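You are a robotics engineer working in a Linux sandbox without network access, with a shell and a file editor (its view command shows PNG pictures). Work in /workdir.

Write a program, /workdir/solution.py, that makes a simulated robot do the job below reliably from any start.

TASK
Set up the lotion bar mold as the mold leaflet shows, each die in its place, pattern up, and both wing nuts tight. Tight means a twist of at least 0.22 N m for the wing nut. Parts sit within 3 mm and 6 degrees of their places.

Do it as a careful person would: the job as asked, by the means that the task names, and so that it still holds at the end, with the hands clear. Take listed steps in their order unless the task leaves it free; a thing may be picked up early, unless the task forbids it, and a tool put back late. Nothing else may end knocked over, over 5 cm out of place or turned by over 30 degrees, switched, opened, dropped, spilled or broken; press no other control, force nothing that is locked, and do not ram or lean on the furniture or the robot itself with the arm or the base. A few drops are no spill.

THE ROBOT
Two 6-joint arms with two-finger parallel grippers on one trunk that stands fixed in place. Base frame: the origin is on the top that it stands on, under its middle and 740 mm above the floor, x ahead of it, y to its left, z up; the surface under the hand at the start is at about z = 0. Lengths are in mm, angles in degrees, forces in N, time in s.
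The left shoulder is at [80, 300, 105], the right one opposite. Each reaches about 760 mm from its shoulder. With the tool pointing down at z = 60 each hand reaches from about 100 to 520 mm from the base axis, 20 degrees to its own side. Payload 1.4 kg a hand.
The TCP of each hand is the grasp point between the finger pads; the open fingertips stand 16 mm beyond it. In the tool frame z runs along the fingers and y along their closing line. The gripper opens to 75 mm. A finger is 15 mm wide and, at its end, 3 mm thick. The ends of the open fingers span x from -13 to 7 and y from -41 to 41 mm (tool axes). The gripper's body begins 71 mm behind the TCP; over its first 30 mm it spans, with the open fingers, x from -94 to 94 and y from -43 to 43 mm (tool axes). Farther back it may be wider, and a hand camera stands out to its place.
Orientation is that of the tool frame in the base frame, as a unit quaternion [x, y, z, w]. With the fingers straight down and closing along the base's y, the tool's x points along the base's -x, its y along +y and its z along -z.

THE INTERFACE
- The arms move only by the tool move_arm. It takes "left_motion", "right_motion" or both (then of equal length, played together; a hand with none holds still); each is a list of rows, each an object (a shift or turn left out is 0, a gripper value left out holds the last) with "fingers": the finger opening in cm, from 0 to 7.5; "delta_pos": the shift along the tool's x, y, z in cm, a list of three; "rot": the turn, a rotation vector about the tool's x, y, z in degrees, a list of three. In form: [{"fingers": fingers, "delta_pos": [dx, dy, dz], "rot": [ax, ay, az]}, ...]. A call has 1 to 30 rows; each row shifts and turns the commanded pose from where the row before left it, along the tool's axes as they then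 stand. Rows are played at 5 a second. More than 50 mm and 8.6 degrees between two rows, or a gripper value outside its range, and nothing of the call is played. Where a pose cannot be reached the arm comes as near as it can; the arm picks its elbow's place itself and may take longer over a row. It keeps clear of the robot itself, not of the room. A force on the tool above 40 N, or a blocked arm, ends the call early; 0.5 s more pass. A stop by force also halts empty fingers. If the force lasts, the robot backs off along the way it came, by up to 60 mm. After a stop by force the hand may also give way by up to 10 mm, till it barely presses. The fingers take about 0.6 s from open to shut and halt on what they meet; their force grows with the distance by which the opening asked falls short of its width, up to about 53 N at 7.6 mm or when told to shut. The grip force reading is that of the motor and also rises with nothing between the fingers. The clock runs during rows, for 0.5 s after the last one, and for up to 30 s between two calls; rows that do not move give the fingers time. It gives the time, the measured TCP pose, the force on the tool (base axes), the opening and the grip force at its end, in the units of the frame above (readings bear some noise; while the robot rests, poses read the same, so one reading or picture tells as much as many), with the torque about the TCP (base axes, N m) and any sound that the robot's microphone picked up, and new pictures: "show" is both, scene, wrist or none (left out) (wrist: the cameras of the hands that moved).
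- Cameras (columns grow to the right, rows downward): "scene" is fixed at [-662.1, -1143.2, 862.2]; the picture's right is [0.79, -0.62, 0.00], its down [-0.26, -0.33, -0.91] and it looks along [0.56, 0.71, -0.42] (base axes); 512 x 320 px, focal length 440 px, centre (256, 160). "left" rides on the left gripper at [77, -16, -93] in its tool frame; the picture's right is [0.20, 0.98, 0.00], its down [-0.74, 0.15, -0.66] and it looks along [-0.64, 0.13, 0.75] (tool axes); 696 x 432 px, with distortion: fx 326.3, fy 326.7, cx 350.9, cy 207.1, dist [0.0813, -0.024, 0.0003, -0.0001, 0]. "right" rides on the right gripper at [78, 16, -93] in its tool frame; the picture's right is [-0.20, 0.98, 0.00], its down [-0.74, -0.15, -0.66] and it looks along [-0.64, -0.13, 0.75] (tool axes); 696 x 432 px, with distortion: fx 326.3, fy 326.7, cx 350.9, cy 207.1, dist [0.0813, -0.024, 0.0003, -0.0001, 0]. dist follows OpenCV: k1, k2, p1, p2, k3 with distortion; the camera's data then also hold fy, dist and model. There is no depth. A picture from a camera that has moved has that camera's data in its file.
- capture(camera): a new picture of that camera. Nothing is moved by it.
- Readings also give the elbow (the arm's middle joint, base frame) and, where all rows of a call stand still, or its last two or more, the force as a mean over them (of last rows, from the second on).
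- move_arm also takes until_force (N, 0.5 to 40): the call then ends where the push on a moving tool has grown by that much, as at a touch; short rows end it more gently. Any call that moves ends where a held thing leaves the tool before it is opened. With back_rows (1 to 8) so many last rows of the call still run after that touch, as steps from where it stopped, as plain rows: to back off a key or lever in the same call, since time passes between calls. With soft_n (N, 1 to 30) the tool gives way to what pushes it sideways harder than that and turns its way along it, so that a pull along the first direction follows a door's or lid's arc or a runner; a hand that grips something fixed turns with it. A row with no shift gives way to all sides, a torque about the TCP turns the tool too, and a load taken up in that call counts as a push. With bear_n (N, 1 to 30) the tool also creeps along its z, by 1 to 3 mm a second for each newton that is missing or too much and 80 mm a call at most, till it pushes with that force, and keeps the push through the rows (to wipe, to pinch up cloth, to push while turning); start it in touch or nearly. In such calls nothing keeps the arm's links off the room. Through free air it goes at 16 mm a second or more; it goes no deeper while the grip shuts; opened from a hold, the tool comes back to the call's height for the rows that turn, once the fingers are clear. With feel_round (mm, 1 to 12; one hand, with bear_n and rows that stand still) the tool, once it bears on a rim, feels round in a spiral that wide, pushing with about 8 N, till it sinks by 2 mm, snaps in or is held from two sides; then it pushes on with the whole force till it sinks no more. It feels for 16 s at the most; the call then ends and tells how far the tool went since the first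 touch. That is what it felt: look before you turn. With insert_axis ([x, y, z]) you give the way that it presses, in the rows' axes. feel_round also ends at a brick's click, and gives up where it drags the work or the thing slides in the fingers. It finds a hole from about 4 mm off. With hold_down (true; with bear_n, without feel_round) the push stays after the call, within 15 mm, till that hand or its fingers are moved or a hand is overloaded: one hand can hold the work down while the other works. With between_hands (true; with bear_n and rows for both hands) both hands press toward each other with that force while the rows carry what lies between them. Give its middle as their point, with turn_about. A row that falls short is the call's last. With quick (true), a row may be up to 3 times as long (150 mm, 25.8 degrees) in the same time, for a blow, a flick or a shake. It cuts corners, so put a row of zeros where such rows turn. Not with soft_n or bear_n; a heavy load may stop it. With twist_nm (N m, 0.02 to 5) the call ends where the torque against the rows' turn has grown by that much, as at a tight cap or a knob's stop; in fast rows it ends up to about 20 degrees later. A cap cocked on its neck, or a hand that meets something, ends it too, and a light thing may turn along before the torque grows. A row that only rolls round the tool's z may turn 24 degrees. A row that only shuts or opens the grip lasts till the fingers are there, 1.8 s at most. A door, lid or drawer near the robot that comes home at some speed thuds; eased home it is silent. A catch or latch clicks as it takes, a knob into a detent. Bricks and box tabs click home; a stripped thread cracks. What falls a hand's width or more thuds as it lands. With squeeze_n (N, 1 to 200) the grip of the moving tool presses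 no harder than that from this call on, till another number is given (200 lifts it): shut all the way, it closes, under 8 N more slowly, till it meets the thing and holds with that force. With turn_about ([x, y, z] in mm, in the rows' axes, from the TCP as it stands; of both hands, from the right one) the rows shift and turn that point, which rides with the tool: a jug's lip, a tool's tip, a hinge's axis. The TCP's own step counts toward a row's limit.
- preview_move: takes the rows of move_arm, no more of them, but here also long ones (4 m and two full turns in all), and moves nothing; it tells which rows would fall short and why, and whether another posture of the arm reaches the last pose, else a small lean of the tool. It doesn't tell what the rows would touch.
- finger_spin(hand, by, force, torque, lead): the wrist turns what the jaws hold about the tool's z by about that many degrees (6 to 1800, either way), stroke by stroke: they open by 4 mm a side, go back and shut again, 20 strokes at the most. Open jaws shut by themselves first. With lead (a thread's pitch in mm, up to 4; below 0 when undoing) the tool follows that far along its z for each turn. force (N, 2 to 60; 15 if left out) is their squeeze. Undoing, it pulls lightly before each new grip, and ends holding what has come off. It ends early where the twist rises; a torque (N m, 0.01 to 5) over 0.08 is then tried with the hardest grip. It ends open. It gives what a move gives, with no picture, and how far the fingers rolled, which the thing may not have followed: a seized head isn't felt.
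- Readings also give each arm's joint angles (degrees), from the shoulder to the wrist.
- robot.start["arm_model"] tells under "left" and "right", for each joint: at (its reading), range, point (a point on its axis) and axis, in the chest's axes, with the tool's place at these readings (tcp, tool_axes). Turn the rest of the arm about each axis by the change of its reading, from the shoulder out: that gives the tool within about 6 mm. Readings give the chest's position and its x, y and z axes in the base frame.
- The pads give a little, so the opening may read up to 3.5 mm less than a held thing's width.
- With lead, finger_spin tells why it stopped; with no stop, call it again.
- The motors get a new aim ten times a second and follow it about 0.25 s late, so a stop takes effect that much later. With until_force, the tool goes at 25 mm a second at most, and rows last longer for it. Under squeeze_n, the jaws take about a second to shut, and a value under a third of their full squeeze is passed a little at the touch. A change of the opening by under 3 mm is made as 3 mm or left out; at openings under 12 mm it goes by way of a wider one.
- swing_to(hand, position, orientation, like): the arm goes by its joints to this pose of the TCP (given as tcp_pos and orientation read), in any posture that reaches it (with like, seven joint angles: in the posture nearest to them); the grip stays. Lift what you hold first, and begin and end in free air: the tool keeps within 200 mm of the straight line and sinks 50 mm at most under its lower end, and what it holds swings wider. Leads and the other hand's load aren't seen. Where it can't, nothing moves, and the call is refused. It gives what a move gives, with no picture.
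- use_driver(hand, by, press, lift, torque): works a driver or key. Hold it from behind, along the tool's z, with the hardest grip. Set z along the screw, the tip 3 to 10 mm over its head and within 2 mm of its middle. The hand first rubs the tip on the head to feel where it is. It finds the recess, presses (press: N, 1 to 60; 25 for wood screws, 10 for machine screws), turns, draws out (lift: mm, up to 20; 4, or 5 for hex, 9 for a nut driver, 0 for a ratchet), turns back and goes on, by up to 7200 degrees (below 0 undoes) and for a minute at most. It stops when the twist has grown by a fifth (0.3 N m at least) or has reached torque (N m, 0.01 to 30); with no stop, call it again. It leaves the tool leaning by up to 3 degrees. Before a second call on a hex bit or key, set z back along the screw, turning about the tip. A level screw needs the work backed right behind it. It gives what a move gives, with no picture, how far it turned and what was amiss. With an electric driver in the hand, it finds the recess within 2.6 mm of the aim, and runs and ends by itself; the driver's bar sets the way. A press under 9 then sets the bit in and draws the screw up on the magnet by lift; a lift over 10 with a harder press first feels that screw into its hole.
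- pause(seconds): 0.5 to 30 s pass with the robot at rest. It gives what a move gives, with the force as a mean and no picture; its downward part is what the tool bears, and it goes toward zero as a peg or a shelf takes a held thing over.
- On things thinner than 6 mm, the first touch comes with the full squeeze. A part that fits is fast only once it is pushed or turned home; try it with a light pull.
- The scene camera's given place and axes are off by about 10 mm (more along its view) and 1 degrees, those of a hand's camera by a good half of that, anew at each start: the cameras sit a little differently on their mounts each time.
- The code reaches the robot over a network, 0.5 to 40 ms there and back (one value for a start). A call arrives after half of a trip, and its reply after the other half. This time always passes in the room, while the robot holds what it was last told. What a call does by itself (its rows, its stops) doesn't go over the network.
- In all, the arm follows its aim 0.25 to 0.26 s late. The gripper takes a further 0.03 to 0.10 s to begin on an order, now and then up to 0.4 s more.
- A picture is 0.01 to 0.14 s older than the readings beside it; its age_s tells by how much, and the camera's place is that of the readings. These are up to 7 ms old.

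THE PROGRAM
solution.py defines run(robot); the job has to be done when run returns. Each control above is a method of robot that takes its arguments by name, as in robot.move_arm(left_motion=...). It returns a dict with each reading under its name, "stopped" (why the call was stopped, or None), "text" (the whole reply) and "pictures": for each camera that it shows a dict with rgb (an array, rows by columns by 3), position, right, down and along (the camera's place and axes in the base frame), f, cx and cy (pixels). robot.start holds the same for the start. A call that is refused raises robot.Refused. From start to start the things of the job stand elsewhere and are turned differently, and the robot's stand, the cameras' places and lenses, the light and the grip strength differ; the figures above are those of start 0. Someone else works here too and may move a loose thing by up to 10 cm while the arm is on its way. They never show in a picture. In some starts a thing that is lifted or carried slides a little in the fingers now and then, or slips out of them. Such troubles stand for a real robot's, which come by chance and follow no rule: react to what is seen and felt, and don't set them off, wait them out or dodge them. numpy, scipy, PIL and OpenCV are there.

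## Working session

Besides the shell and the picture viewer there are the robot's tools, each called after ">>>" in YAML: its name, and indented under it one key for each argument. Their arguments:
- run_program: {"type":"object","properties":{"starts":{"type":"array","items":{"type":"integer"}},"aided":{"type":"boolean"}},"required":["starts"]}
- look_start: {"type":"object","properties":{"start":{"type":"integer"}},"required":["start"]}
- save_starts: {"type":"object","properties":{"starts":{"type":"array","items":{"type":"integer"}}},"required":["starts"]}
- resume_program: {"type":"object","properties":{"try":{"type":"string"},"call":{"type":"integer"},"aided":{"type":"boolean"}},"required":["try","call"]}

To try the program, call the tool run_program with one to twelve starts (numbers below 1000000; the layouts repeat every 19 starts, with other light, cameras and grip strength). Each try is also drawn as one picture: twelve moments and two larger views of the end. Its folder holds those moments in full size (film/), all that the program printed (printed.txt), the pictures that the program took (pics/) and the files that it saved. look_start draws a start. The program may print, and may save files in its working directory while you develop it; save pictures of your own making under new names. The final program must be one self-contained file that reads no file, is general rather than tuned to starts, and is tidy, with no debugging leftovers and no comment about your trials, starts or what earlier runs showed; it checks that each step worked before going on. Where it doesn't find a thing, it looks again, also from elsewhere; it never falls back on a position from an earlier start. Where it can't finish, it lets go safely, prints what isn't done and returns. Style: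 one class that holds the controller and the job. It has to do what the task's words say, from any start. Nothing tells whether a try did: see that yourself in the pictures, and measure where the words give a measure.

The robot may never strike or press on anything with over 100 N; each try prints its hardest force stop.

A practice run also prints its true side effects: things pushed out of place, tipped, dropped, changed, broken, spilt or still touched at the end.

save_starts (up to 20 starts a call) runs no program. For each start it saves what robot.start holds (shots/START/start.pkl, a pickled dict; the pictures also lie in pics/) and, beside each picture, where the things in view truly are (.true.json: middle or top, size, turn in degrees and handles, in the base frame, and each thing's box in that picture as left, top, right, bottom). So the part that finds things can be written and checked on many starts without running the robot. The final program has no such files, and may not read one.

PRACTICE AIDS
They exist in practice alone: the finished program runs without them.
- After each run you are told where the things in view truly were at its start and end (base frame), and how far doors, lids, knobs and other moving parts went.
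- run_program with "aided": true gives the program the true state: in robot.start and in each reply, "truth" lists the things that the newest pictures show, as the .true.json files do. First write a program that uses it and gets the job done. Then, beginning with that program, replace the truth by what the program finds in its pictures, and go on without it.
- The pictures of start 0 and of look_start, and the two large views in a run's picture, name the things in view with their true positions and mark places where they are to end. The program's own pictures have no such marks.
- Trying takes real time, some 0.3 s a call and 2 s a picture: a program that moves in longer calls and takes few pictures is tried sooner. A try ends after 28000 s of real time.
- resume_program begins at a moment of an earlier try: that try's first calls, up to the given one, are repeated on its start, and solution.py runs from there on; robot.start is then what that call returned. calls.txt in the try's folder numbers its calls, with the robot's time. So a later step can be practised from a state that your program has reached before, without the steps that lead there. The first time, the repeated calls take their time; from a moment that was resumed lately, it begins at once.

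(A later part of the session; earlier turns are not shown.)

```bash
cd /workdir && sed -n 276,362p src/e_job.py; cat src/g_run.py src/f_nut.py
```

```text
        model, grip = self.held[hand][0], inv(self.held[hand][1]) if grip is None else grip
        for _ in range(5):
            T = self.free_spot(hand, model, grip, rest, handy)
            if T is None:
                break
            self.travel(hand, self.leaned(hand, pose(z=55) @ T @ grip))
            view = self.look(hand)
            self.refit_held(hand, view)
            view = without(view, self.in_hand(hand, view) + self.built())
            footprint = np.array(list(product(*np.linspace(-1, 1, 9) * (abs(model.corners[:, :2]).max(0)[:, None] + 8), [0])))
            pixels = project(view, apply(inv(view.camera) @ level(T, 0), footprint))
            say('   footprint', (sample(view.clear, pixels) > 0.99).sum(), sample((1 - membership(view, 'table')) * view.clear, pixels).sum())
            if sample((1 - membership(view, 'table')) * view.clear, pixels).sum() < 8 and self.lower(hand, T @ grip, 9) < 10:
                self.release(hand, min(self.gap(hand) + 22, OPEN))
                return T
            cv2.circle(self.room, ((T[:2, 3] - TABLE[0]) / GRAIN).astype(int).tolist(), 12, 0, -1)
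        raise RuntimeError(f'there is no room to set the {model.name} down')

    def fetch(self, model, seat):
        """Gets a part into the left hand."""
        def handy(T):
            return self.plan_grip(LEFT, model, T, seat) is not None

        for _ in range(8):
            T = None if self.lost is None else self.recover(model)
            if T is None and (T := self.search(model)) is None:
                continue
            if not handy(T) or bearing(LEFT, T)[1] > 400 and model not in (WALL, FRAME):
                hands = [hand for hand in (RIGHT, LEFT) if self.plan_grip(hand, model, T) is not None]
                if not hands:
                    raise RuntimeError(f'the {model.name} lies where no hand can grip it')
                if not self.pick(hands[0], model, T):
                    self.lost = T
                    continue
                T = self.set_down(hands[0], handy=handy)
            if self.pick(LEFT, model, T, seat):
                return
            self.lost = T
        raise RuntimeError(f'the {model.name} cannot be picked up')

    # ------------------------------------------------------------ parts that have fallen

    def sift(self, hand, view, model):
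        """The view without the parts of a model's colour that stand as they should, and the loose ones among those."""
        loose = [(other, T) for other in (WALL, FRAME, DIVIDER, NUT, *DIES.values()) if other.colour == model.colour
                 for T in self.spot(hand, view, other)]
        return without(view, [thing for thing in self.built() + loose if thing[0].colour == model.colour], 2), loose

    def view_from_above(self, hand, place, height, roll=0):
        azimuth, radius = bearing(hand, place)
        self.travel(hand, self.leaned(hand, polar_pose(hand, azimuth, max(radius - height / 5, 160), height, 0, roll)), OPEN)
        return self.look(hand)

    @staticmethod
    def rest_of(model, T):
        """The way of lying that is nearest to this pose."""
        return max(RESTS[model.kind], key=lambda rest: rest[0] @ T[2, :3])

    def examine(self, hand, model, place):
        """Looks at a fallen part from three sides. Gives its pose, or None, and the parts that stand by."""
        views, others = zip(*(self.sift(hand, self.view_from_above(hand, place, 120, roll), model) for roll in (-75, 0, 75)))
        T = locate(views, model, place, [rest[0] for rest in RESTS[model.kind]])
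        return pattern_up(views, T) if T is not None and model.kind == 'die' else T, sum(others, [])

    def tumbles(self, hand, model, T, others=()):
        """Ways to grip a part at T and to lay it down again, the best first.

        Each is (turns still needed, grip, width, how it will lie). To turn it, the tool comes in tipped one way
        about the line of the grip, and leaves it tipped the other way.
        """
        now, floor, options = self.rest_of(model, T), apply(T, model.corners)[:, 2].min(), []
        thick = 0 if model is NUT else ((model.corners - model.middle) @ now[0]).max()
        for (axis, height, width), sign, rest, pitch in product(HANDLES[model.kind], (1, -1), RESTS[model.kind], PITCHES):
            across, (up, turns, early), turning = T[:3, :3] @ axis * sign, rest, rest is not now
            if abs(across[2]) > 0.6 or abs(axis @ up) > 0.1 or turning and turns >= now[1]:
                continue
            side = np.cross(Z, across) / norm(across[:2])
            grip = np.eye(4)
            grip[:3, :3] = np.c_[side, across, np.cross(side, across)] @ tilt(y=-pitch)[:3, :3]
            tall = turning * ((model.corners - model.middle) @ up).max()
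            spot = apply(T, height * Z + OFF_CENTRE[model.kind] * tall * up)
            grip[:3, 3] = spot - 11 * grip[:3, 2]
            lean = np.degrees(np.arctan2(*(T[:3, :3] @ up @ grip[:3, [0, 2]] * [1, -1])))
            early = np.clip(lean, -early, early) * turning
            lie = np.eye(4)
            lie[:3, :3] = (DOWN @ tilt(y=lean - early))[:3, :3] @ grip[:3, :3].T @ T[:3, :3]
            lie[:3, 3] = -lie[:3, :3] @ model.middle * [1, 1, 0] - (model.corners @ lie[2, :3]).min() * Z

    # ------------------------------------------------------------ the whole job

    def put_in(self, model, seat, ledges, aside):
        """Fetches a part and seats it, starting over if it is lost or will not go in."""
        for attempts_left in range(5, -1, -1):
            try:
                if not self.held[LEFT]:
                    self.set_plate()
                    self.fetch(model, seat)
                checkpoint(self, f'got{len(self.placed)}', False)
                turned, grip = self.insert(model, seat, ledges, aside)
                if self.is_seated(model, turned):
                    self.placed.append((model, turned))
                    return
                if not self.grab(LEFT, model, self.plate @ turned, grip, GRIPS[model.kind].width):
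                    self.lost = self.plate @ turned
                raise RuntimeError(f'the {model.name} does not sit in its place')
            except RuntimeError as error:
                say('TROUBLE', self.robot.n, error)
                if not attempts_left:
                    raise
                if self.held[RIGHT] or attempts_left % 2 == 0:
                    self.let_go()
                self.find_plate()

    def let_go(self):
        """Empties both hands: on bare table if there is room, or else gently on whatever is below."""
        for hand in RIGHT, LEFT:
            with suppress(RuntimeError):
                if self.held[hand]:
                    self.lost = self.set_down(hand)
            with suppress(RuntimeError):
                if self.held[hand]:
                    self.straight(hand, pose(z=5 - self.aimed(hand)[2, 3]) @ self.aimed(hand), step=5, until_force=10)
                    self.lost = self.tool(hand)
                    self.release(hand, min(self.gap(hand) + 10, OPEN))
        self.park(RIGHT)

    def withdraw(self):
        """Takes both hands clear of the work."""
        for hand in RIGHT, LEFT:
            with suppress(RuntimeError, self.robot.Refused):
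                self.let_go()
                self.park(hand)

    def run(self):
        try:
            self.get_bearings()
            colours = self.read_leaflet()
            say('ORDER', colours)
            self.surveys = {hand: [] for hand in OTHER}
            for step in self.steps(colours):
                checkpoint(self, f'at{len(self.placed)}', False); say('=====', step[0].name)
                self.put_in(*step)
                if step[0] is NUT:
                    self.run_down(len(self.placed) - 1)
            checkpoint(self, 'clamp', False)
            self.clamp()
            print('The mold is set up and both wing nuts are tight.')
        except (RuntimeError, self.robot.Refused) as error:
            missing = [model.name for model, *_ in self.steps(DIES)[len(self.placed):]]
            print(f'Not done: {error}. Not in place: {", ".join(missing) or "nothing"}. The wing nuts are not tight.')
        self.withdraw()

    # ------------------------------------------------------------ the wing nuts

    def roll(self, angle, step, lead=0.0, **options):
        """Turns the left tool about its own z by `step` degrees a row, advancing by `lead` for each turn."""
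        start = self.aimed(LEFT)
        path = [start @ pose(z=lead * part / 360, yaw=part) for part in np.linspace(0, angle, int(abs(angle) / step) + 2)[1:]]
        return self.play(LEFT, [motor_pose(LEFT, T, self.errors[LEFT]) for T in path], **options)

    def stroke(self, T, sense=1):
        """How far the left wrist can screw in (or out, for a sense of -1) from this pose, up to half a turn."""
        return next((angle - 10 for angle in range(-10, 181, 10) if not self.reaches(LEFT, T @ pose(yaw=sense * angle), 4)), 180)

    def twist(self):
        return self.reply['left_ft_torque'][2]

    def take_nut(self, index, sense=1):
        """Shuts the fingers on a nut on its stud, with the wrist wound back. Gives its height over the frame."""
        for attempt in range(6):
            if attempt > 2:
                self.find_plate()
            guess = max(self.ways(NUT, self.placed[index][1]), key=lambda T: self.stroke(T @ HUB_GRIP, sense))
            here, target = self.aimed(LEFT), level(guess) @ HUB_GRIP
            far = apart(here, target) > 8 or here[2, 3] > target[2, 3] + 15
            if far:
                self.travel(LEFT, self.leaned(LEFT, pose(z=25) @ target), CLEAR_OF_WINGS)
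            else:
                back = self.joints_for(LEFT, here)[5] - self.joints_for(LEFT, target)[5]
                self.roll(back + wrap(yaw_of(here) - yaw_of(target) - back), 20, quick=True)
            view = self.look(LEFT)
            before = self.plate
            self.follow_plate(view)
            guess = level(self.plate @ inv(before) @ guess)
            fitted = max((fit(view, NUT, guess @ pose(yaw=turn), [3, 3, 2, 0.7, 0.7, 15], [16, 12, 8, 4, 3, 2, 2])
                          for turn in (0, 25, -25)), key=lambda result: result.quality)
            say('  nut', round(fitted.quality, 2), (inv(self.plate) @ fitted.pose)[:3, 3], log_pose(inv(guess) @ fitted.pose)[[2, 5]], [t for t in truths(self, 'nut') if t[0][2] > 40])
            if fitted.quality < 0.45:
                continue
            seat = inv(self.plate) @ fitted.pose
            self.placed[index] = NUT, pose(*self.placed[index][1][:2, 3], seat[2, 3], yaw_of(seat))
            target = level(fitted.pose) @ HUB_GRIP
            if not self.reaches(LEFT, target, 3):
                continue
            if far:
                self.straight(LEFT, target, step=8)
            self.settle(LEFT, target, 0.8)
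            self.set_fingers(LEFT, 0)
            if abs(self.gap(LEFT) - GRIPS['nut'].width) < 3:
                return seat[2, 3] - FRAME_TOP
            self.set_fingers(LEFT, CLEAR_OF_WINGS)
        raise RuntimeError('a wing nut cannot be gripped on its stud')

    def turn_nut(self, index, angle, step, lead=THREAD_PITCH, **options):
        """Screws the gripped nut in, or out for an angle below 0. Tells whether it went all the way."""
        before = yaw_of(self.tool(LEFT))
        done = self.roll(angle, step, lead, **options)
        self.placed[index] = NUT, self.placed[index][1] @ pose(yaw=yaw_of(self.tool(LEFT)) - before)
        say('  turned', round(angle, 1), round(wrap(before - yaw_of(self.tool(LEFT))), 1), self.twist(), self.gap(LEFT), [(t[0][2], t[1]) for t in truths(self, 'nut')], [t[3] for t in truths(self, 'frame')], [t[1] for t in truths(self, 'plate')])
        return done

    def run_down(self, index):
        """Spins a nut down till it is a little above the frame, which one nut alone would tip up."""
        for _ in range(24):
            height = self.take_nut(index)
            if height > 3.2:
                angle = min(self.stroke(self.aimed(LEFT)), (height - 2.6) * 360 / THREAD_PITCH)
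                press = 4 if height > 7 else 0  # helps it into the thread
                self.turn_nut(index, angle, 20, THREAD_PITCH + press, quick=True, twist_nm=0.35)
            self.set_fingers(LEFT, CLEAR_OF_WINGS)
            if height <= 3.2:
                return
        raise RuntimeError('a wing nut does not run down its thread')

    def screw_in(self, index):
        """Turns a nut in slowly till it resists, and keeps hold of it."""
        for _ in range(10):
            self.take_nut(index)
            if not self.turn_nut(index, self.stroke(self.aimed(LEFT)), 3, twist_nm=0.35):
                return
            self.set_fingers(LEFT, CLEAR_OF_WINGS)
        raise RuntimeError('a wing nut does not come to rest')

    def back_off(self, index, angle):
        """Undoes a nut by this angle. At each grip the fingers first slide round the hub till they meet the wings."""
        while angle > 0:
            self.set_fingers(LEFT, CLEAR_OF_WINGS)
            self.take_nut(index, -1)
            turn = min(angle + WING_PLAY, self.stroke(self.aimed(LEFT), -1))
            self.turn_nut(index, -turn, 6)
            angle -= max(turn - WING_PLAY, 10)
        self.set_fingers(LEFT, CLEAR_OF_WINGS)

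    def tighten(self, index):
        """Screws a nut in, then winds up the wrist step by step till it bears a firm twist at rest."""
        for _ in range(4):
            self.screw_in(index)
            twists = [0]
            for _ in range(min(25, self.stroke(self.aimed(LEFT)) // 2)):
                self.turn_nut(index, 1.5, 2)
                twists.append(self.twist())
                if twists[-1] > FULL_TWIST or sum(twist > FIRM_TWIST for twist in twists) > 7:
                    break
            self.set_fingers(LEFT, CLEAR_OF_WINGS)
            if twists[-1] > FIRM_TWIST:
                return
        raise RuntimeError('a wing nut does not get tight')

    def clamp(self):
        """Tightens the nuts by turns. The frame rocks on the walls, so it is levelled first."""
        first, second = (index for index, (model, _) in enumerate(self.placed) if model is NUT)
        self.screw_in(second)
        self.back_off(second, 110)
        for index in first, second, first:
            say('TIGHTEN', index)
            self.tighten(index)
```

```bash
cd /workdir && cat src/c_fit.py
```

```text
# ---------------------------------------------------------------- the parts

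def prism(polygon, low, high, axes=(0, 1, 2), taper=1.0):
    """A convex polygon (counter-clockwise) drawn out from low to high, where it is smaller by `taper`."""
    polygon = np.array(polygon, float)
    bottom, top = (np.c_[polygon * k, np.full(len(polygon), z)] for z, k in ((low, 1), (high, taper)))
    sides = np.cross(np.roll(bottom, -1, 0) - bottom, top - bottom)
    normals = np.vstack([sides, [0, 0, -1], [0, 0, 1]])
    offsets = np.r_[(sides * bottom).sum(1), -low, high]
    edges = np.concatenate([np.stack(ends, 1) for ends in
                            ((bottom, np.roll(bottom, 1, 0)), (top, np.roll(top, 1, 0)), (bottom, top))])
    return SimpleNamespace(corners=np.vstack([bottom, top])[:, axes], normals=normals[:, axes],
                           offsets=offsets, edges=edges[..., axes])


def box(length, width, low, high, x=0.0, y=0.0):
    return prism(np.array([[-1, -1], [1, -1], [1, 1], [-1, 1]]) * [length / 2, width / 2] + [x, y], low, high)


def cylinder(radius, low, high, x=0.0, taper=1.0):
    turn = np.arange(16) * np.pi / 8
    return prism(np.c_[np.cos(turn), np.sin(turn)] * radius * 1.013 + [x, 0], low, high, taper=taper)


def part(name, colour, solids, holes=(), period=180, spacing=2.0, face=None, lowest=-1.0):
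    """A model of solids less holes, which looks the same again after a turn by `period`.

    It holds points along its edges; `rim` marks those round its top face. Below `lowest` its holder may hide it.
    """
    points, tangents = [], []
    for a, b in np.concatenate([solid.edges for solid in [*solids, *holes]]):
        count = max(1, round(norm(b - a) / spacing))
        points += [a + (k + 0.5) / count * (b - a) for k in range(count)]
        tangents += [(b - a) / norm(b - a)] * count
    points, tangents = np.array(points), np.array(tangents)
    corners = np.vstack([solid.corners for solid in solids])
    height = corners[:, 2].max()

    def material(spots):
        solid, hole = (np.any([(spots @ s.normals.T < s.offsets).all(1) for s in group], axis=0) for group in (solids, holes))
        return solid & ~hole

    aside, below = 0.15 * np.cross(tangents, [0, 0, 1]), points - [0, 0, 0.05]
    rim = (abs(points[:, 2] - (face or height)) < 0.01) & (material(below + aside) != material(below - aside))
    return SimpleNamespace(name=name, kind=name.split()[-1], colour=colour, solids=solids, holes=holes, period=period, points=points,
                           tangents=tangents, rim=rim, corners=corners, height=height, lowest=lowest, middle=np.array([0, 0, height / 2]),
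                           radius=norm(corners[:, :2], axis=1).max())


# The plate's origin is the middle of its top face; its label lies toward -y. All other origins are underneath.
PLATE_TOP, TRAY_TOP, RAIL_TOP, STUD_X, STUD_HEIGHT = 17.0, 5.0, 15.0, 110.0, 68.0
DIE_HEIGHT, BOSS_HEIGHT, GROOVE_DEPTH, GROOVE_Y = 14.0, 5.0, 6.0, 23.5
BOSS_X, SLOT_X = (-56.4, 0.0, 56.4), (-84.6, -28.2, 28.2, 84.6)
PLATE = part('plate', 'steel', [box(259.1, 99.4, -0.1, 0)], [box(170, 14, -0.1, 0, y=-40)], 360, 3, lowest=-0.05)
PLATE_OUTLINE = part('plate', 'steel or label', PLATE.solids, spacing=3, lowest=-0.05)
STUDS = part('studs', 'steel', [cylinder(4, 0, STUD_HEIGHT, x) for x in (-STUD_X, STUD_X)])
DIES = {colour: part(colour + ' die', colour, [box(48, 34, 0, DIE_HEIGHT)]) for colour in ('yellow', 'pink', 'green')}
WALL = part('wall', 'ivory', [box(186.3, 11, 0, 46)], [box(7.2, 4, 0, 46, x, 3.5) for x in SLOT_X], 360, lowest=4)
DIVIDER = part('divider', 'blue', [box(42.8, 5.9, 0, 40)], spacing=1.2, lowest=8)
FRAME = part('frame', 'black', [box(250, 58, 0, 8)],
             [box(50.3, 36, 0, 8, x) for x in BOSS_X] + [cylinder(4.8, 0, 8, x) for x in (-STUD_X, STUD_X)],
             spacing=3, lowest=7.9)
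FRAME_OUTLINE = part('frame', 'black', FRAME.solids, spacing=3, lowest=FRAME.lowest)
WING = np.array([[7, 2.5], [17, 7], [20.5, 18.5], [18, 20.6], [12, 20.3], [7.2, 12.4]])
NUT = part('wing nut', 'yellow',
           [cylinder(9.55, 0, 12.1, taper=0.82)] + [prism(wing, -1.85, 1.85, (0, 2, 1)) for wing in (WING, WING[::-1] * [-1, 1])],
           [cylinder(4.35, 0, 12.1)], face=12.1)


def altered(thing, **changes):
    return SimpleNamespace(**{**vars(thing), **changes})


def top_face(model):
    """The model with only the edges round its top face, which show even when it sits between other parts."""
    return altered(model, **{key: vars(model)[key][model.rim] for key in ('points', 'tangents', 'rim')})


def covers(model, eye, points, within=np.inf):
    """Which of the sight lines from the eye through the points meet the model, within so many times their length."""
    def span(solid):
        slope = (points - eye) @ solid.normals.T + 1e-12
        reach = (solid.offsets - solid.normals @ eye) / slope
        return np.where(slope < 0, reach, -np.inf).max(1), np.where(slope > 0, reach, np.inf).min(1)

    gaps = [span(hole) for hole in model.holes]
    hit = np.zeros(len(points), bool)
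    for start, end in map(span, model.solids):
        hit |= (end > start) & (start < within) & ~np.any([(a < start + 1e-6) & (b > end - 1e-6) for a, b in gaps], axis=0)
    return hit


def outline(model, eye, with_rim=False):
    """Points of the model's silhouette, their directions along it and out of it, and which are only rim."""
    aside = np.cross(model.tangents, model.points - eye)
    aside /= norm(aside, axis=1, keepdims=True) + 1e-9
    outward = covers(model, eye, model.points - 0.15 * aside).astype(int) - covers(model, eye, model.points + 0.15 * aside)
    keep = ((outward != 0) | (model.rim & with_rim)) & (model.points[:, 2] > model.lowest)
    aside[outward < 0] *= -1
    return model.points[keep], np.array([model.tangents[keep], aside[keep]]), outward[keep] == 0


# ---------------------------------------------------------------- finding the parts

def ramp(values, zero, one):
    return np.clip((values - zero) / (one - zero), 0, 1)


def log_colours(view):
    """Logarithms of red over green, of blue over green and of green."""
    logs = np.log(cv2.GaussianBlur(view.light, (0, 0), 0.8) + 0.001)
    return np.dstack([logs[..., 0] - logs[..., 1], logs[..., 2] - logs[..., 1], logs[..., 1]])


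def table_colour(views):
    """The commonest dull green, by which the camera's colour cast is taken out."""
    colours = np.vstack([log_colours(view)[view.clear > 0] for view in views])
    counts, reds, blues = np.histogram2d(*colours[:, :2].T, 50, [[-0.85, -0.25], [-0.45, 0.15]])
    blurred = cv2.GaussianBlur(counts, (0, 0), 2)
    blurred *= (blues[None, 1:] - reds[1:, None] > 0) * (blues[None, 1:] + reds[1:, None] < -0.3)
    red, blue = np.unravel_index(blurred.argmax(), counts.shape)
    return np.median(colours[norm(colours[:, :2] - [reds[red], blues[blue]], axis=1) < 0.1], axis=0)


def membership(view, colour):
    """For each pixel, from 0 to 1, whether it has this colour."""
    if colour in view.members:
        return view.members[colour]
    red, blue, shade = np.moveaxis(view.colours, 2, 0)
    pale = ramp(red - blue, 0.9, 0.65) * ramp(shade, -1.9, -1.4)
    if colour == 'steel':
        member = pale * ramp(red - blue, 0, 0.09) * ramp(red, 0.25, 0.38)
    elif colour == 'steel or label':
        member = np.maximum(pale * ramp(red - blue, 0.05, 0.16) * ramp(red, 0.2, 0.34),
                            cv2.dilate(ramp(blue - red, 0.12, 0.3), np.ones((3, 3))))
    elif colour == 'ivory':
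        member = pale * ramp(red - blue, 0.12, 0.27) * ramp(red, 0.2, 0.34)
    elif colour == 'table':
        member = ramp(np.hypot(red, blue), 0.24, 0.16)
    elif colour == 'black':
        member = ramp(shade, -1.1, -1.9)
    elif colour == 'blue':
        member = ramp(blue - red, 0.35, 0.95)
    elif colour == 'green':
        member = ramp(blue, -0.2, -0.6) * ramp(red, 0.4, 0.2)
    elif colour == 'pink':
        member = ramp(red, 0.7, 1.05) * ramp(blue, -0.1, 0.1)
    else:
        member = ramp(red - blue, 0.8, 1.7) * ramp(blue, -0.1, -0.4) * ramp(red, 0.2, 0.4)
    return view.members.setdefault(colour, member.astype(np.float32))


def without(view, things, margin=4):
    """The view with some things, given as (model, pose), struck from its usable pixels."""
    covered = np.zeros(view.clear.shape, np.uint8)
    for model, T in things:
        for solid in model.solids:
            corners = apply(inv(view.camera) @ T, solid.corners)
            if corners[:, 2].max() > 1:
                paint(covered, project(view, corners))
    covered = cv2.dilate(covered, np.ones((2 * margin + 1, 2 * margin + 1)))
    return altered(view, clear=view.clear * (1 - covered))


def fit(view, model, guess, spread, reaches, start=None, colourless=0.0, axes=np.eye(4), around=()):
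    """Moves a model from a guessed pose onto its edges in the view.

    The guess is trusted within `spread` along and about `axes`, a pose in the model's frame. Edges where its colour
    does not end count by `colourless`. Things `around` it, as (model, pose), may hide it. `quality` is the share
    of edge points that match, and `across` is that share for the edges that run along the y of the axes.
    """
    member = membership(view, model.colour)
    scaled = adjoint(inv(axes)) / np.array(spread, float)[:, None]
    stiffness = scaled.T @ scaled
    T = guess if start is None else start
    for reach in reaches:
        seen = inv(view.camera) @ T
        points, directions, crease = outline(model, inv(seen)[:3, 3], reach <= 4)
        pixels, normals, J = image_motion(view, seen, points, directions)
        usable = (sample(view.clear, pixels) > 0.99) & (apply(seen, points)[:, 2] > 10) if len(points) else []
        for other, place in around if len(points) else ():
            usable &= ~covers(other, (inv(place) @ view.camera)[:3, 3], apply(inv(place) @ T, points), 1.01)
        if np.sum(usable) < 6:
            return SimpleNamespace(pose=guess, quality=0.0, across=0.0, hits=0, usable=0, seen=0.0, information=np.zeros((6, 6)))
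        J = J[usable]
        offset, strength = find_edges(view, pixels[usable], normals[usable], reach, member, np.where(crease[usable], 0.7, colourless))
        pull = stiffness @ log_pose(inv(guess) @ T)
        step, slack = np.zeros(6), 0.2 * norm(J[:, :3], axis=1)  # the pixels that 0.2 mm make
        for scale in (0.5, 0.25, 0.15):
            weight = strength / (1 + ((offset - J @ step) / (slack + scale * reach)) ** 2)
            information = J.T * weight @ J
            step = np.linalg.solve(information + stiffness, J.T @ (weight * offset) - pull)
        T = T @ exp_pose(step)
    miss = offset - J @ step
    matched = (strength > 0) & (abs(miss) < 0.7 + slack)
    across = matched[abs(directions[0][usable] @ axes[:3, 1]) > 0.9]
    return SimpleNamespace(pose=T, quality=matched.mean(), across=across.mean() if len(across) > 3 else 1.0, hits=matched.sum(), usable=len(matched), seen=np.mean(usable),
                           information=information, dbg=(pixels[usable] + normals[usable] * offset[:, None] * (strength > 0)[:, None], strength, miss), dbg2=(points[usable], directions[0][usable], J))


def from_above(view, image, low, high, z, grain):
    """An image of the view laid out on the plane at height z; rows go with y and columns with x."""
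    x, y = (np.arange(a, b, grain) for a, b in zip(low, high))
    plane = np.dstack([*np.meshgrid(x, y), np.full((len(y), len(x)), z)])
    return sample(image, project(view, apply(inv(view.camera), plane)))


def stencil(model, T, eye, z, grain, half):
    """The model's silhouette as it falls on the plane at height z, about the model's own place."""
    image = np.zeros((2 * half + 1, 2 * half + 1), np.float32)
    for solids, value in ((model.solids, 1), (model.holes if model.height < 10 else (), 0)):
        for solid in solids:
            rays = apply(T, solid.corners if value else solid.corners * [1, 1, 0.5]) - eye
            spots = eye[:2] + rays[:, :2] * (z - eye[2]) / rays[:, 2:]
            paint(image, (spots - T[:2, 3]) / grain + half, value)
    return image


def detect(view, model, z, low, high, most=1):
    """Rough poses (score, pose) of a model that stands at height z between the corners low and high."""
    model = PLATE_OUTLINE if model is PLATE else model
    grain = 1.0 if model.radius < 40 else 2.5
    half = int((model.radius + 0.8 * model.height + 10) / grain)
    plane, eye = z + model.height / 2, view.camera[:3, 3]
    low, high = np.array(low) - half * grain, np.array(high) + half * grain
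    evidence = from_above(view, (2 * membership(view, model.colour) - 1) * view.clear, low, high, plane, grain)
    size = int(model.radius / grain) | 1
    found, untried = [], np.ones(evidence[half:-half, half:-half].shape, np.uint8)
    for _ in range(most):
        near, around = (cv2.blur(np.maximum(evidence, 0), (k * size, k * size))[half:-half, half:-half] for k in (1, 3))
        density = (near - around) * untried
        if density.max() < 0.04:
            break
        spot = np.array(np.unravel_index(density.argmax(), density.shape))
        cv2.circle(untried, spot[::-1].tolist(), size, 0, -1)
        step = np.clip(500 / model.radius, 4, 15)
        yaws, window = np.arange(0, 180, step), int(model.radius / grain)
        for _ in range(2):
            a = np.maximum(spot - window, 0)
            area = evidence[a[0]:spot[0] + window + 2 * half + 1, a[1]:spot[1] + window + 2 * half + 1]
            place, results = low + (spot[::-1] + half) * grain, []
            for yaw in yaws:
                inside = stencil(model, pose(*place, z, yaw), eye, plane, grain, half)
                ring = cv2.dilate(inside, np.ones((7, 7))) - inside
                pattern = inside / inside.sum() - ring / ring.sum()
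                _, score, _, at = cv2.minMaxLoc(cv2.matchTemplate(area, pattern, cv2.TM_CCORR))
                results.append((score / 2, yaw, a + at[::-1], inside))
            score, yaw, spot, inside = max(results, key=lambda result: result[0])
            yaws, window = yaw + np.linspace(-step, step, 7), 8
        found.append((score, pose(*(low + (spot[::-1] + half) * grain), z, yaw)))
        taken = evidence[spot[0]:spot[0] + 2 * half + 1, spot[1]:spot[1] + 2 * half + 1]
        taken[(cv2.dilate(inside, np.ones((7, 7))) > 0) & (taken > 0)] = 0
    return found


def settle_fit(view, model, guess, spread):
    """Fits a model from a rough guess; of a plate or wall it also tells which way round it is."""
    near = np.clip(14 * view.focal[0] / norm(guess[:3, 3] - view.camera[:3, 3]), 8, 24)
    rough = fit(view, PLATE_OUTLINE if model is PLATE else model, guess, spread, [near, near * 0.7, near * 0.4, 4])
    ways = [pose()] if model.period == 180 else [pose(), pose(yaw=180)]
    fits = [fit(view, model, guess @ way, spread, [4, 3, 2], start=rough.pose @ way) for way in ways]
    return max(fits, key=lambda result: slot_contrast(view, result.pose) if model is WALL else result.quality)


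def slot_contrast(view, T):
    """How much darker a wall's top is at its slots than beside them."""
    spots = np.array([[[x + dx, 3, WALL.height] for dx in (0, -6.5 * np.sign(x))] for x in SLOT_X])
    pixels = project(view, apply(inv(view.camera) @ T, spots))
    shade = sample(view.colours[..., 2], pixels)
    return ((shade[:, 1] - shade[:, 0]).clip(-0.5, 0.5) * (sample(view.clear, pixels).min(1) > 0.99)).sum()


def shows_pocket(view, T):
    """Whether the upper face of a die at T is its underside, which is plain but for a pocket."""
    x, y = np.meshgrid(np.arange(-20, 20.1, 0.5), np.arange(-13.5, 13.6, 0.5))
    pixels = project(view, apply(inv(view.camera) @ T @ pose(z=DIE_HEIGHT), np.dstack([x, y, 0 * x])))
    edges = np.hypot(*np.gradient(sample(view.colours[..., 2], pixels))) * (sample(view.clear, pixels) > 0.99)
    outside = np.maximum(abs(x) - 10.5, abs(y) - 6.5)
    rim, around = np.percentile(cv2.dilate(edges, np.ones((7, 7)))[outside == 0], 25), np.percentile(edges[outside > 3], 95)
    say('   pocket', [0, rim / (around + 0.005)])
    return rim > 2 * (around + 0.005)


def blobs_on_table(view, colour):
    """The places of the patches of a colour that are as large as a small part."""
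    mask = cv2.morphologyEx((membership(view, colour) * view.clear > 0.7).astype(np.uint8), cv2.MORPH_CLOSE, np.ones((5, 5)))
    stats, centres = cv2.connectedComponentsWithStats(mask)[2:]
    rays = np.c_[(centres - view.centre) / view.focal, np.ones(len(centres))] @ view.camera[:3, :3].T
    depths = (TRAY_TOP - view.camera[2, 3]) / np.minimum(rays[:, 2], -0.01)
    places, areas = view.camera[:2, 3] + depths[:, None] * rays[:, :2], stats[:, 4] * depths ** 2 / view.focal.prod()
    return [pose(*place) for place, area in zip(places[1:], areas[1:])
            if 120 < area < 4000 and (place > WORKSPACE[0]).all() and (place < WORKSPACE[1]).all()]


def breed(views, model, place, turns, tumbling):
    """Breeds random poses near a place till one fills the patches of the model's colour in all views."""
    random, count = np.random.default_rng(0), len(turns)
    points = 0.96 * (model.points[random.permutation(len(model.points))[:64]] - model.middle)
    images = [cv2.GaussianBlur(membership(view, model.colour) * view.clear + 0.55 * (1 - view.clear), (0, 0), 1) for view in views]
    middles = place[:3, 3] + random.uniform([-30, -30, 0], [30, 30, 60], (count, 3))
    for spread in np.geomspace(12, 0.4, 16):
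        bodies = middles[:, None] + points @ turns.as_matrix().transpose(0, 2, 1)
        score = ramp(bodies[..., 2].min(1), -10, -5)
        for view, image in zip(views, images):
            pixels = project(view, apply(inv(view.camera), bodies))
            spots = pixels - pixels.mean(1, keepdims=True)
            score = score * sample(image, pixels).mean(1) ** 3 * abs(np.linalg.det(spots.transpose(0, 2, 1) @ spots)) ** 0.5
        parents = np.repeat(np.argsort(-score)[:count // 20], 20)
        noise = random.normal(size=(count, 6)) * random.random((count, 1)) * spread * [1, 1, 1, 3 * tumbling, 3 * tumbling, 3]
        noise[0] = 0
        turns, middles = Rotation.from_rotvec(noise[:, 3:], degrees=True) * turns[parents], middles[parents] + noise[:, :3]
    return exp_pose([*middles[0], *turns[0].as_rotvec(degrees=True)]) @ pose(*-model.middle)


def locate(views, model, place, ups):
    """The pose of a small part near a place, or None. It lies with one of `ups` upward, or else leans anyhow."""
    spins = Rotation.from_euler('z', np.linspace(0, 360, 2000)[:, None], degrees=True)
    families = [(spins * Rotation.align_vectors([[0, 0, 1]], [up])[0], 0) for up in ups]
    results = []
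    for turns, tumbling in families + [(Rotation.random(4000, seed), 1) for seed in (0, 1)]:
        T, give = breed(views, model, place, turns, tumbling), 4 if tumbling else 1
        for reaches in [6, 4], [4, 3], [3, 2]:
            fits = [fit(view, altered(model, lowest=-1), T, [1.5, 1.5, 1.5, give, give, give], reaches, colourless=0.3) for view in views]
            total = sum(fitted.information for fitted in fits) + 0.05 * np.eye(6)
            T = T @ exp_pose(np.linalg.solve(total, sum(fitted.information @ log_pose(inv(T) @ fitted.pose) for fitted in fits)))
        results.append((sum(fitted.hits for fitted in fits) / max(60, sum(fitted.usable for fitted in fits)) - 0.05 * tumbling, T))
    say('   locate', [round(result[0], 2) for result in results])
    quality, T = max(results, key=lambda result: result[0])
    return T if quality > 0.55 else None


def pattern_up(views, T):
    """The pose of a die whose box is at T, told from the one of its two faces that shows best."""
    def facing(view, way):
        eye = (inv(way) @ view.camera)[:3, 3] - [0, 0, DIE_HEIGHT]
        return eye[2] / norm(eye)

    over = pose(z=DIE_HEIGHT) @ tilt(x=180)
    view, T = max(product(views, (T, T @ over)), key=lambda pair: facing(*pair))
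    return T @ over if any([shows_pocket(other, T) for other in views if facing(other, T) > 0.8 * facing(view, T)]) else T


def read_die_order(view):
    """The dies' colours from left to right in the leaflet's drawing from above, or None if that is not in view."""
    def blobs(colour):
        mask = (membership(view, colour) * view.clear > 0.4).astype(np.uint8)
        stats, centres = cv2.connectedComponentsWithStats(cv2.morphologyEx(mask, cv2.MORPH_CLOSE, np.ones((3, 3))))[2:]
        rays = np.c_[(centres - view.centre) / view.focal, np.ones(len(centres))] @ view.camera[:3, :3].T
        beyond = (rays[:, 0] > 0) & (view.camera[2, 3] + rays[:, 2] / rays[:, 0] * (WORKSPACE[1][0] - view.camera[0, 3]) > 30)
        return [SimpleNamespace(colour=colour, pixel=centre, size=area ** 0.5, leftward=ray[1] / ray[0])
                for centre, area, ray, far in zip(centres[1:], stats[1:, 4], rays[1:], beyond[1:]) if far and area > 15]

    orders = set()
    for trio in product(*map(blobs, DIES)):
        left, middle, right = sorted(trio, key=lambda blob: -blob.leftward)
        pitch = (right.pixel - left.pixel) / 2
        if (norm(left.pixel + pitch - middle.pixel) > 0.2 * norm(pitch)
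                or not all(0.58 < blob.size / norm(pitch) < 1 for blob in trio)):
            continue
        # The black clamp frame is drawn along both sides of the row.
        across = np.outer(np.linspace(-0.55, 0.55, 23), pitch[::-1] * [-1, 1])
        shade = sample(view.colours[..., 2], np.array([blob.pixel + across for blob in trio]))
        paper = np.percentile(sample(view.colours[..., 2], middle.pixel + 4 * across), 90)
        say('   trio', left.colour, middle.colour, right.colour, norm(pitch), [blob.size / norm(pitch) for blob in trio], paper - shade[:, :8].min(1), paper - shade[:, -8:].min(1))
        if max(shade[:, :8].min(1).max(), shade[:, -8:].min(1).max()) < paper - 2.1:
            orders.add((left.colour, middle.colour, right.colour))
    return orders.pop() if len(orders) == 1 else None
```

```bash
cd /workdir && cat src/b_cam.py
```

```text
# ---------------------------------------------------------------- pictures

# The outline of a finger in the tool frame, with y counted from its inner face.
FINGER_OUTLINE = np.array([[7.4, 22.48, -48], [7.13, 7.56, -11.67], [7.04, 2.73, 16.12],
                           [5.7, 0.19, 16.57], [-6.75, -0.36, 13.73], [-29.7, 0.9, -12.5]])
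FINGER_WAIST = [[7.2, 7.6, -11.7], [7.2, 0, -11.7], [-29, 0, -11.7], [-22, 5, -11.7]]
FINGER_SOLIDS = [np.array(FINGER_WAIST + [[7.1, 0, 16.6], [7.1, 2.8, 16.2], [-7, 0, 14]]),
                 np.array(FINGER_WAIST + [[7.4, 24, -51], [7.4, 24, -65], [7.4, 0, -65], [-80, 0, -68], [-45, 1, -30]])]
GRIPPER_BODY = np.array(list(product([7], [-50, 50], [-55, -95])))


@cache
def gripper_points(gap):
    """Points all over the fingers and the underside of the gripper, whose far side hangs lower, in the tool frame."""
    fingers = np.vstack([np.linspace(a, b, 12) for solid in FINGER_SOLIDS for a, b in combinations(solid, 2)]) + [0, gap / 2, 0]
    body = [(x, y, -71 if x > -60 else -45) for x, y in product(np.linspace(-100, 94, 26), np.linspace(-48, 48, 13))]
    return np.vstack([fingers, fingers * [1, -1, 1], body])


def project(view, points):
    """Pixels of points that are given in the camera's frame."""
    return points[..., :2] / np.maximum(points[..., 2:], 1) * view.focal + view.centre


def sample(image, pixels):
    flat = pixels.reshape(len(pixels), -1, 2).astype(np.float32)
    values = cv2.remap(image, flat[..., 0], flat[..., 1], cv2.INTER_LINEAR, borderMode=cv2.BORDER_CONSTANT)
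    return values.reshape(pixels.shape[:-1] + image.shape[2:])


def paint(image, pixels, value=1):
    """Fills the convex hull of some pixels."""
    corners = np.round(np.clip(pixels, -1e5, 1e5) * 16).astype(np.int32)
    cv2.fillConvexPoly(image, cv2.convexHull(corners), value, shift=4)


def develop(picture):
    """A picture without its distortion, in linear light."""
    focal = np.array([picture['f'], picture['fy']])
    centre = np.array([picture['cx'], picture['cy']]) - 0.5
    K = np.array([[focal[0], 0, centre[0]], [0, focal[1], centre[1]], [0, 0, 1]])
    rows, columns = picture['rgb'].shape[:2]
    maps = cv2.initUndistortRectifyMap(K, np.array(picture['dist'], float), None, K, (columns, rows), cv2.CV_32FC1)
    light = ((picture['rgb'] / 255) ** 2.2).astype(np.float32)
    light = np.maximum(cv2.GaussianBlur(cv2.remap(light, *maps, cv2.INTER_CUBIC), (0, 0), 0.7), 0)
    inside = (maps[0] > 3) & (maps[0] < columns - 4) & (maps[1] > 3) & (maps[1] < rows - 4)
    return SimpleNamespace(focal=focal, centre=centre, light=light, clear=inside.astype(np.float32), members={})


def mask_gripper(view, mount, gap):
    """Strikes the fingers and the gripper's body from the usable pixels."""
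    covered = np.zeros(view.clear.shape, np.uint8)
    solids = [(solid + [0, gap / 2, 0]) * [1, side, 1] for solid in FINGER_SOLIDS for side in (-1, 1)]
    for solid in solids + [GRIPPER_BODY]:
        paint(covered, project(view, apply(inv(mount), solid)))
    view.clear *= 1 - cv2.dilate(covered, np.ones((7, 7)))


def find_edges(view, pixels, normals, reach, member=None, plain=None):
    """Looks along the normals for the edge that leads out of the pixels of `member`.

    Any other edge counts by `plain`. Gives the distance to each edge and a weight, which is 0 where there is none.
    """
    steps = np.arange(-reach - 3, reach + 3.1, 0.5)
    line = pixels[:, None] + steps[:, None] * normals[:, None]
    along = normals[:, None, ::-1] * [-1.2, 1.2]
    light = sum(sample(view.light, line + k * along) for k in (-1, 0, 1)) / 3
    slope = np.zeros(line.shape[:2])
    slope[:, 1:-1] = norm(light[:, 2:] - light[:, :-2], axis=2)
    contrast = slope / (norm(light, axis=2) + 0.01)
    peak = (slope >= np.roll(slope, 1, 1)) & (slope > np.roll(slope, -1, 1)) & (abs(steps) <= reach)
    score = peak * (contrast > 0.05) * np.minimum(contrast / 0.15, 1) * (sample(view.clear, line) > 0.99)
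    if member is not None:
        share = sum(sample(member, line + k * along) for k in (-1, 0, 1)) / 3
        drop = sum(np.roll(share, k, 1) - np.roll(share, -k, 1) for k in (3, 4, 5)) / 3
        score *= np.maximum(plain[:, None], drop * (drop > 0.25) * (plain[:, None] < 0.7))
    best = (score * np.exp(-(steps / reach) ** 2)).argmax(1).clip(1, len(steps) - 2)
    rows = np.arange(len(pixels))
    before, top, after = (slope[rows, best + k] for k in (-1, 0, 1))
    fine = 0.25 * (before - after) / np.minimum(before - 2 * top + after, -1e-9)
    return steps[best] + fine.clip(-0.5, 0.5), score[rows, best]


def image_motion(view, T, points, directions):
    """Pixels and edge normals of model points, and how a small move of the model shifts them."""
    seen = apply(T, points)
    pixels = project(view, seen)
    normals = project(view, apply(T, points + 0.1 * directions[0])) - pixels
    normals = normals[:, ::-1] * [-1, 1] / (norm(normals, axis=1, keepdims=True) + 1e-12)
    outward = project(view, apply(T, points + 0.1 * directions[1])) - pixels
    normals *= np.sign((normals * outward).sum(1, keepdims=True))
    scaled = normals * view.focal
    gradient = np.c_[scaled, -(scaled * seen[:, :2]).sum(1) / seen[:, 2]] / seen[:, 2:] @ T[:3, :3]
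    return pixels, normals, np.c_[gradient, np.radians(np.cross(points, gradient))]


def fit_mount(view, nominal, gap):
    """The camera's true pose in the tool frame, from the outline of the open fingers."""
    points, tangents = [], []
    for side in (-1, 1):
        corners = (FINGER_OUTLINE + [0, gap / 2, 0]) * [1, side, 1]
        for a, b, count in zip(corners, corners[1:], (16, 12, 2, 6, 14)):
            points += [a + t * (b - a) for t in np.linspace(0, 1, count + 2)[1:-1]]
            tangents += [side * (b - a) / norm(b - a)] * count
    points, tangents = np.array(points), np.array(tangents)
    directions = np.array([tangents, np.cross(tangents, nominal[:3, 3] - points) / 100])
    normals = image_motion(view, inv(nominal), points, directions)[1]
    shade = np.log(cv2.GaussianBlur(view.light.max(2), (0, 0), 1) + 0.002)
    shifts = np.array(list(product(range(-14, 15), range(-14, 15), range(-24, 25, 2))), float)
    pixels = project(view, apply(inv(nominal), points) + shifts[:, None])
    step = (sample(shade, pixels + 3 * normals) - sample(shade, pixels - 3 * normals)).clip(-0.8, 0.8).mean(1)
    T = exp_pose([*shifts[step.argmax()], 0, 0, 0]) @ inv(nominal)
    stiffness = np.diag(1 / np.array([5, 4, 6, 0.5, 0.5, 0.5]) ** 2)
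    for reach in (6, 4, 3, 3, 2, 2, 2):
        pixels, normals, J = image_motion(view, T, points, directions)
        offset, weight = find_edges(view, pixels, normals, reach)
        weight *= sample(shade, pixels + 3 * normals) > sample(shade, pixels - 3 * normals)
        weight /= (1 + (offset / (0.2 * reach)) ** 2) * 0.4 ** 2
        T = T @ exp_pose(np.linalg.solve(J.T * weight @ J + stiffness,
                                         J.T @ (weight * offset) - stiffness @ log_pose(nominal @ T)))
    return inv(T), np.mean((weight > 0) & (abs(offset) < 0.7))


def read_tool(reply, hand):
    """The tool's pose as the motors tell it."""
    T = np.eye(4)
    T[:3, :3] = Rotation.from_quat(reply[hand + '_orientation']).as_matrix()
    T[:3, 3] = reply[hand + '_tcp_pos']
    return T


def read_camera(picture):
    """The camera's pose as the motors tell it."""
    T = np.eye(4)
    T[:3, :3] = Rotation.from_matrix(np.c_[picture['right'], picture['down'], picture['along']]).as_matrix()
    T[:3, 3] = picture['position']
    return T
```

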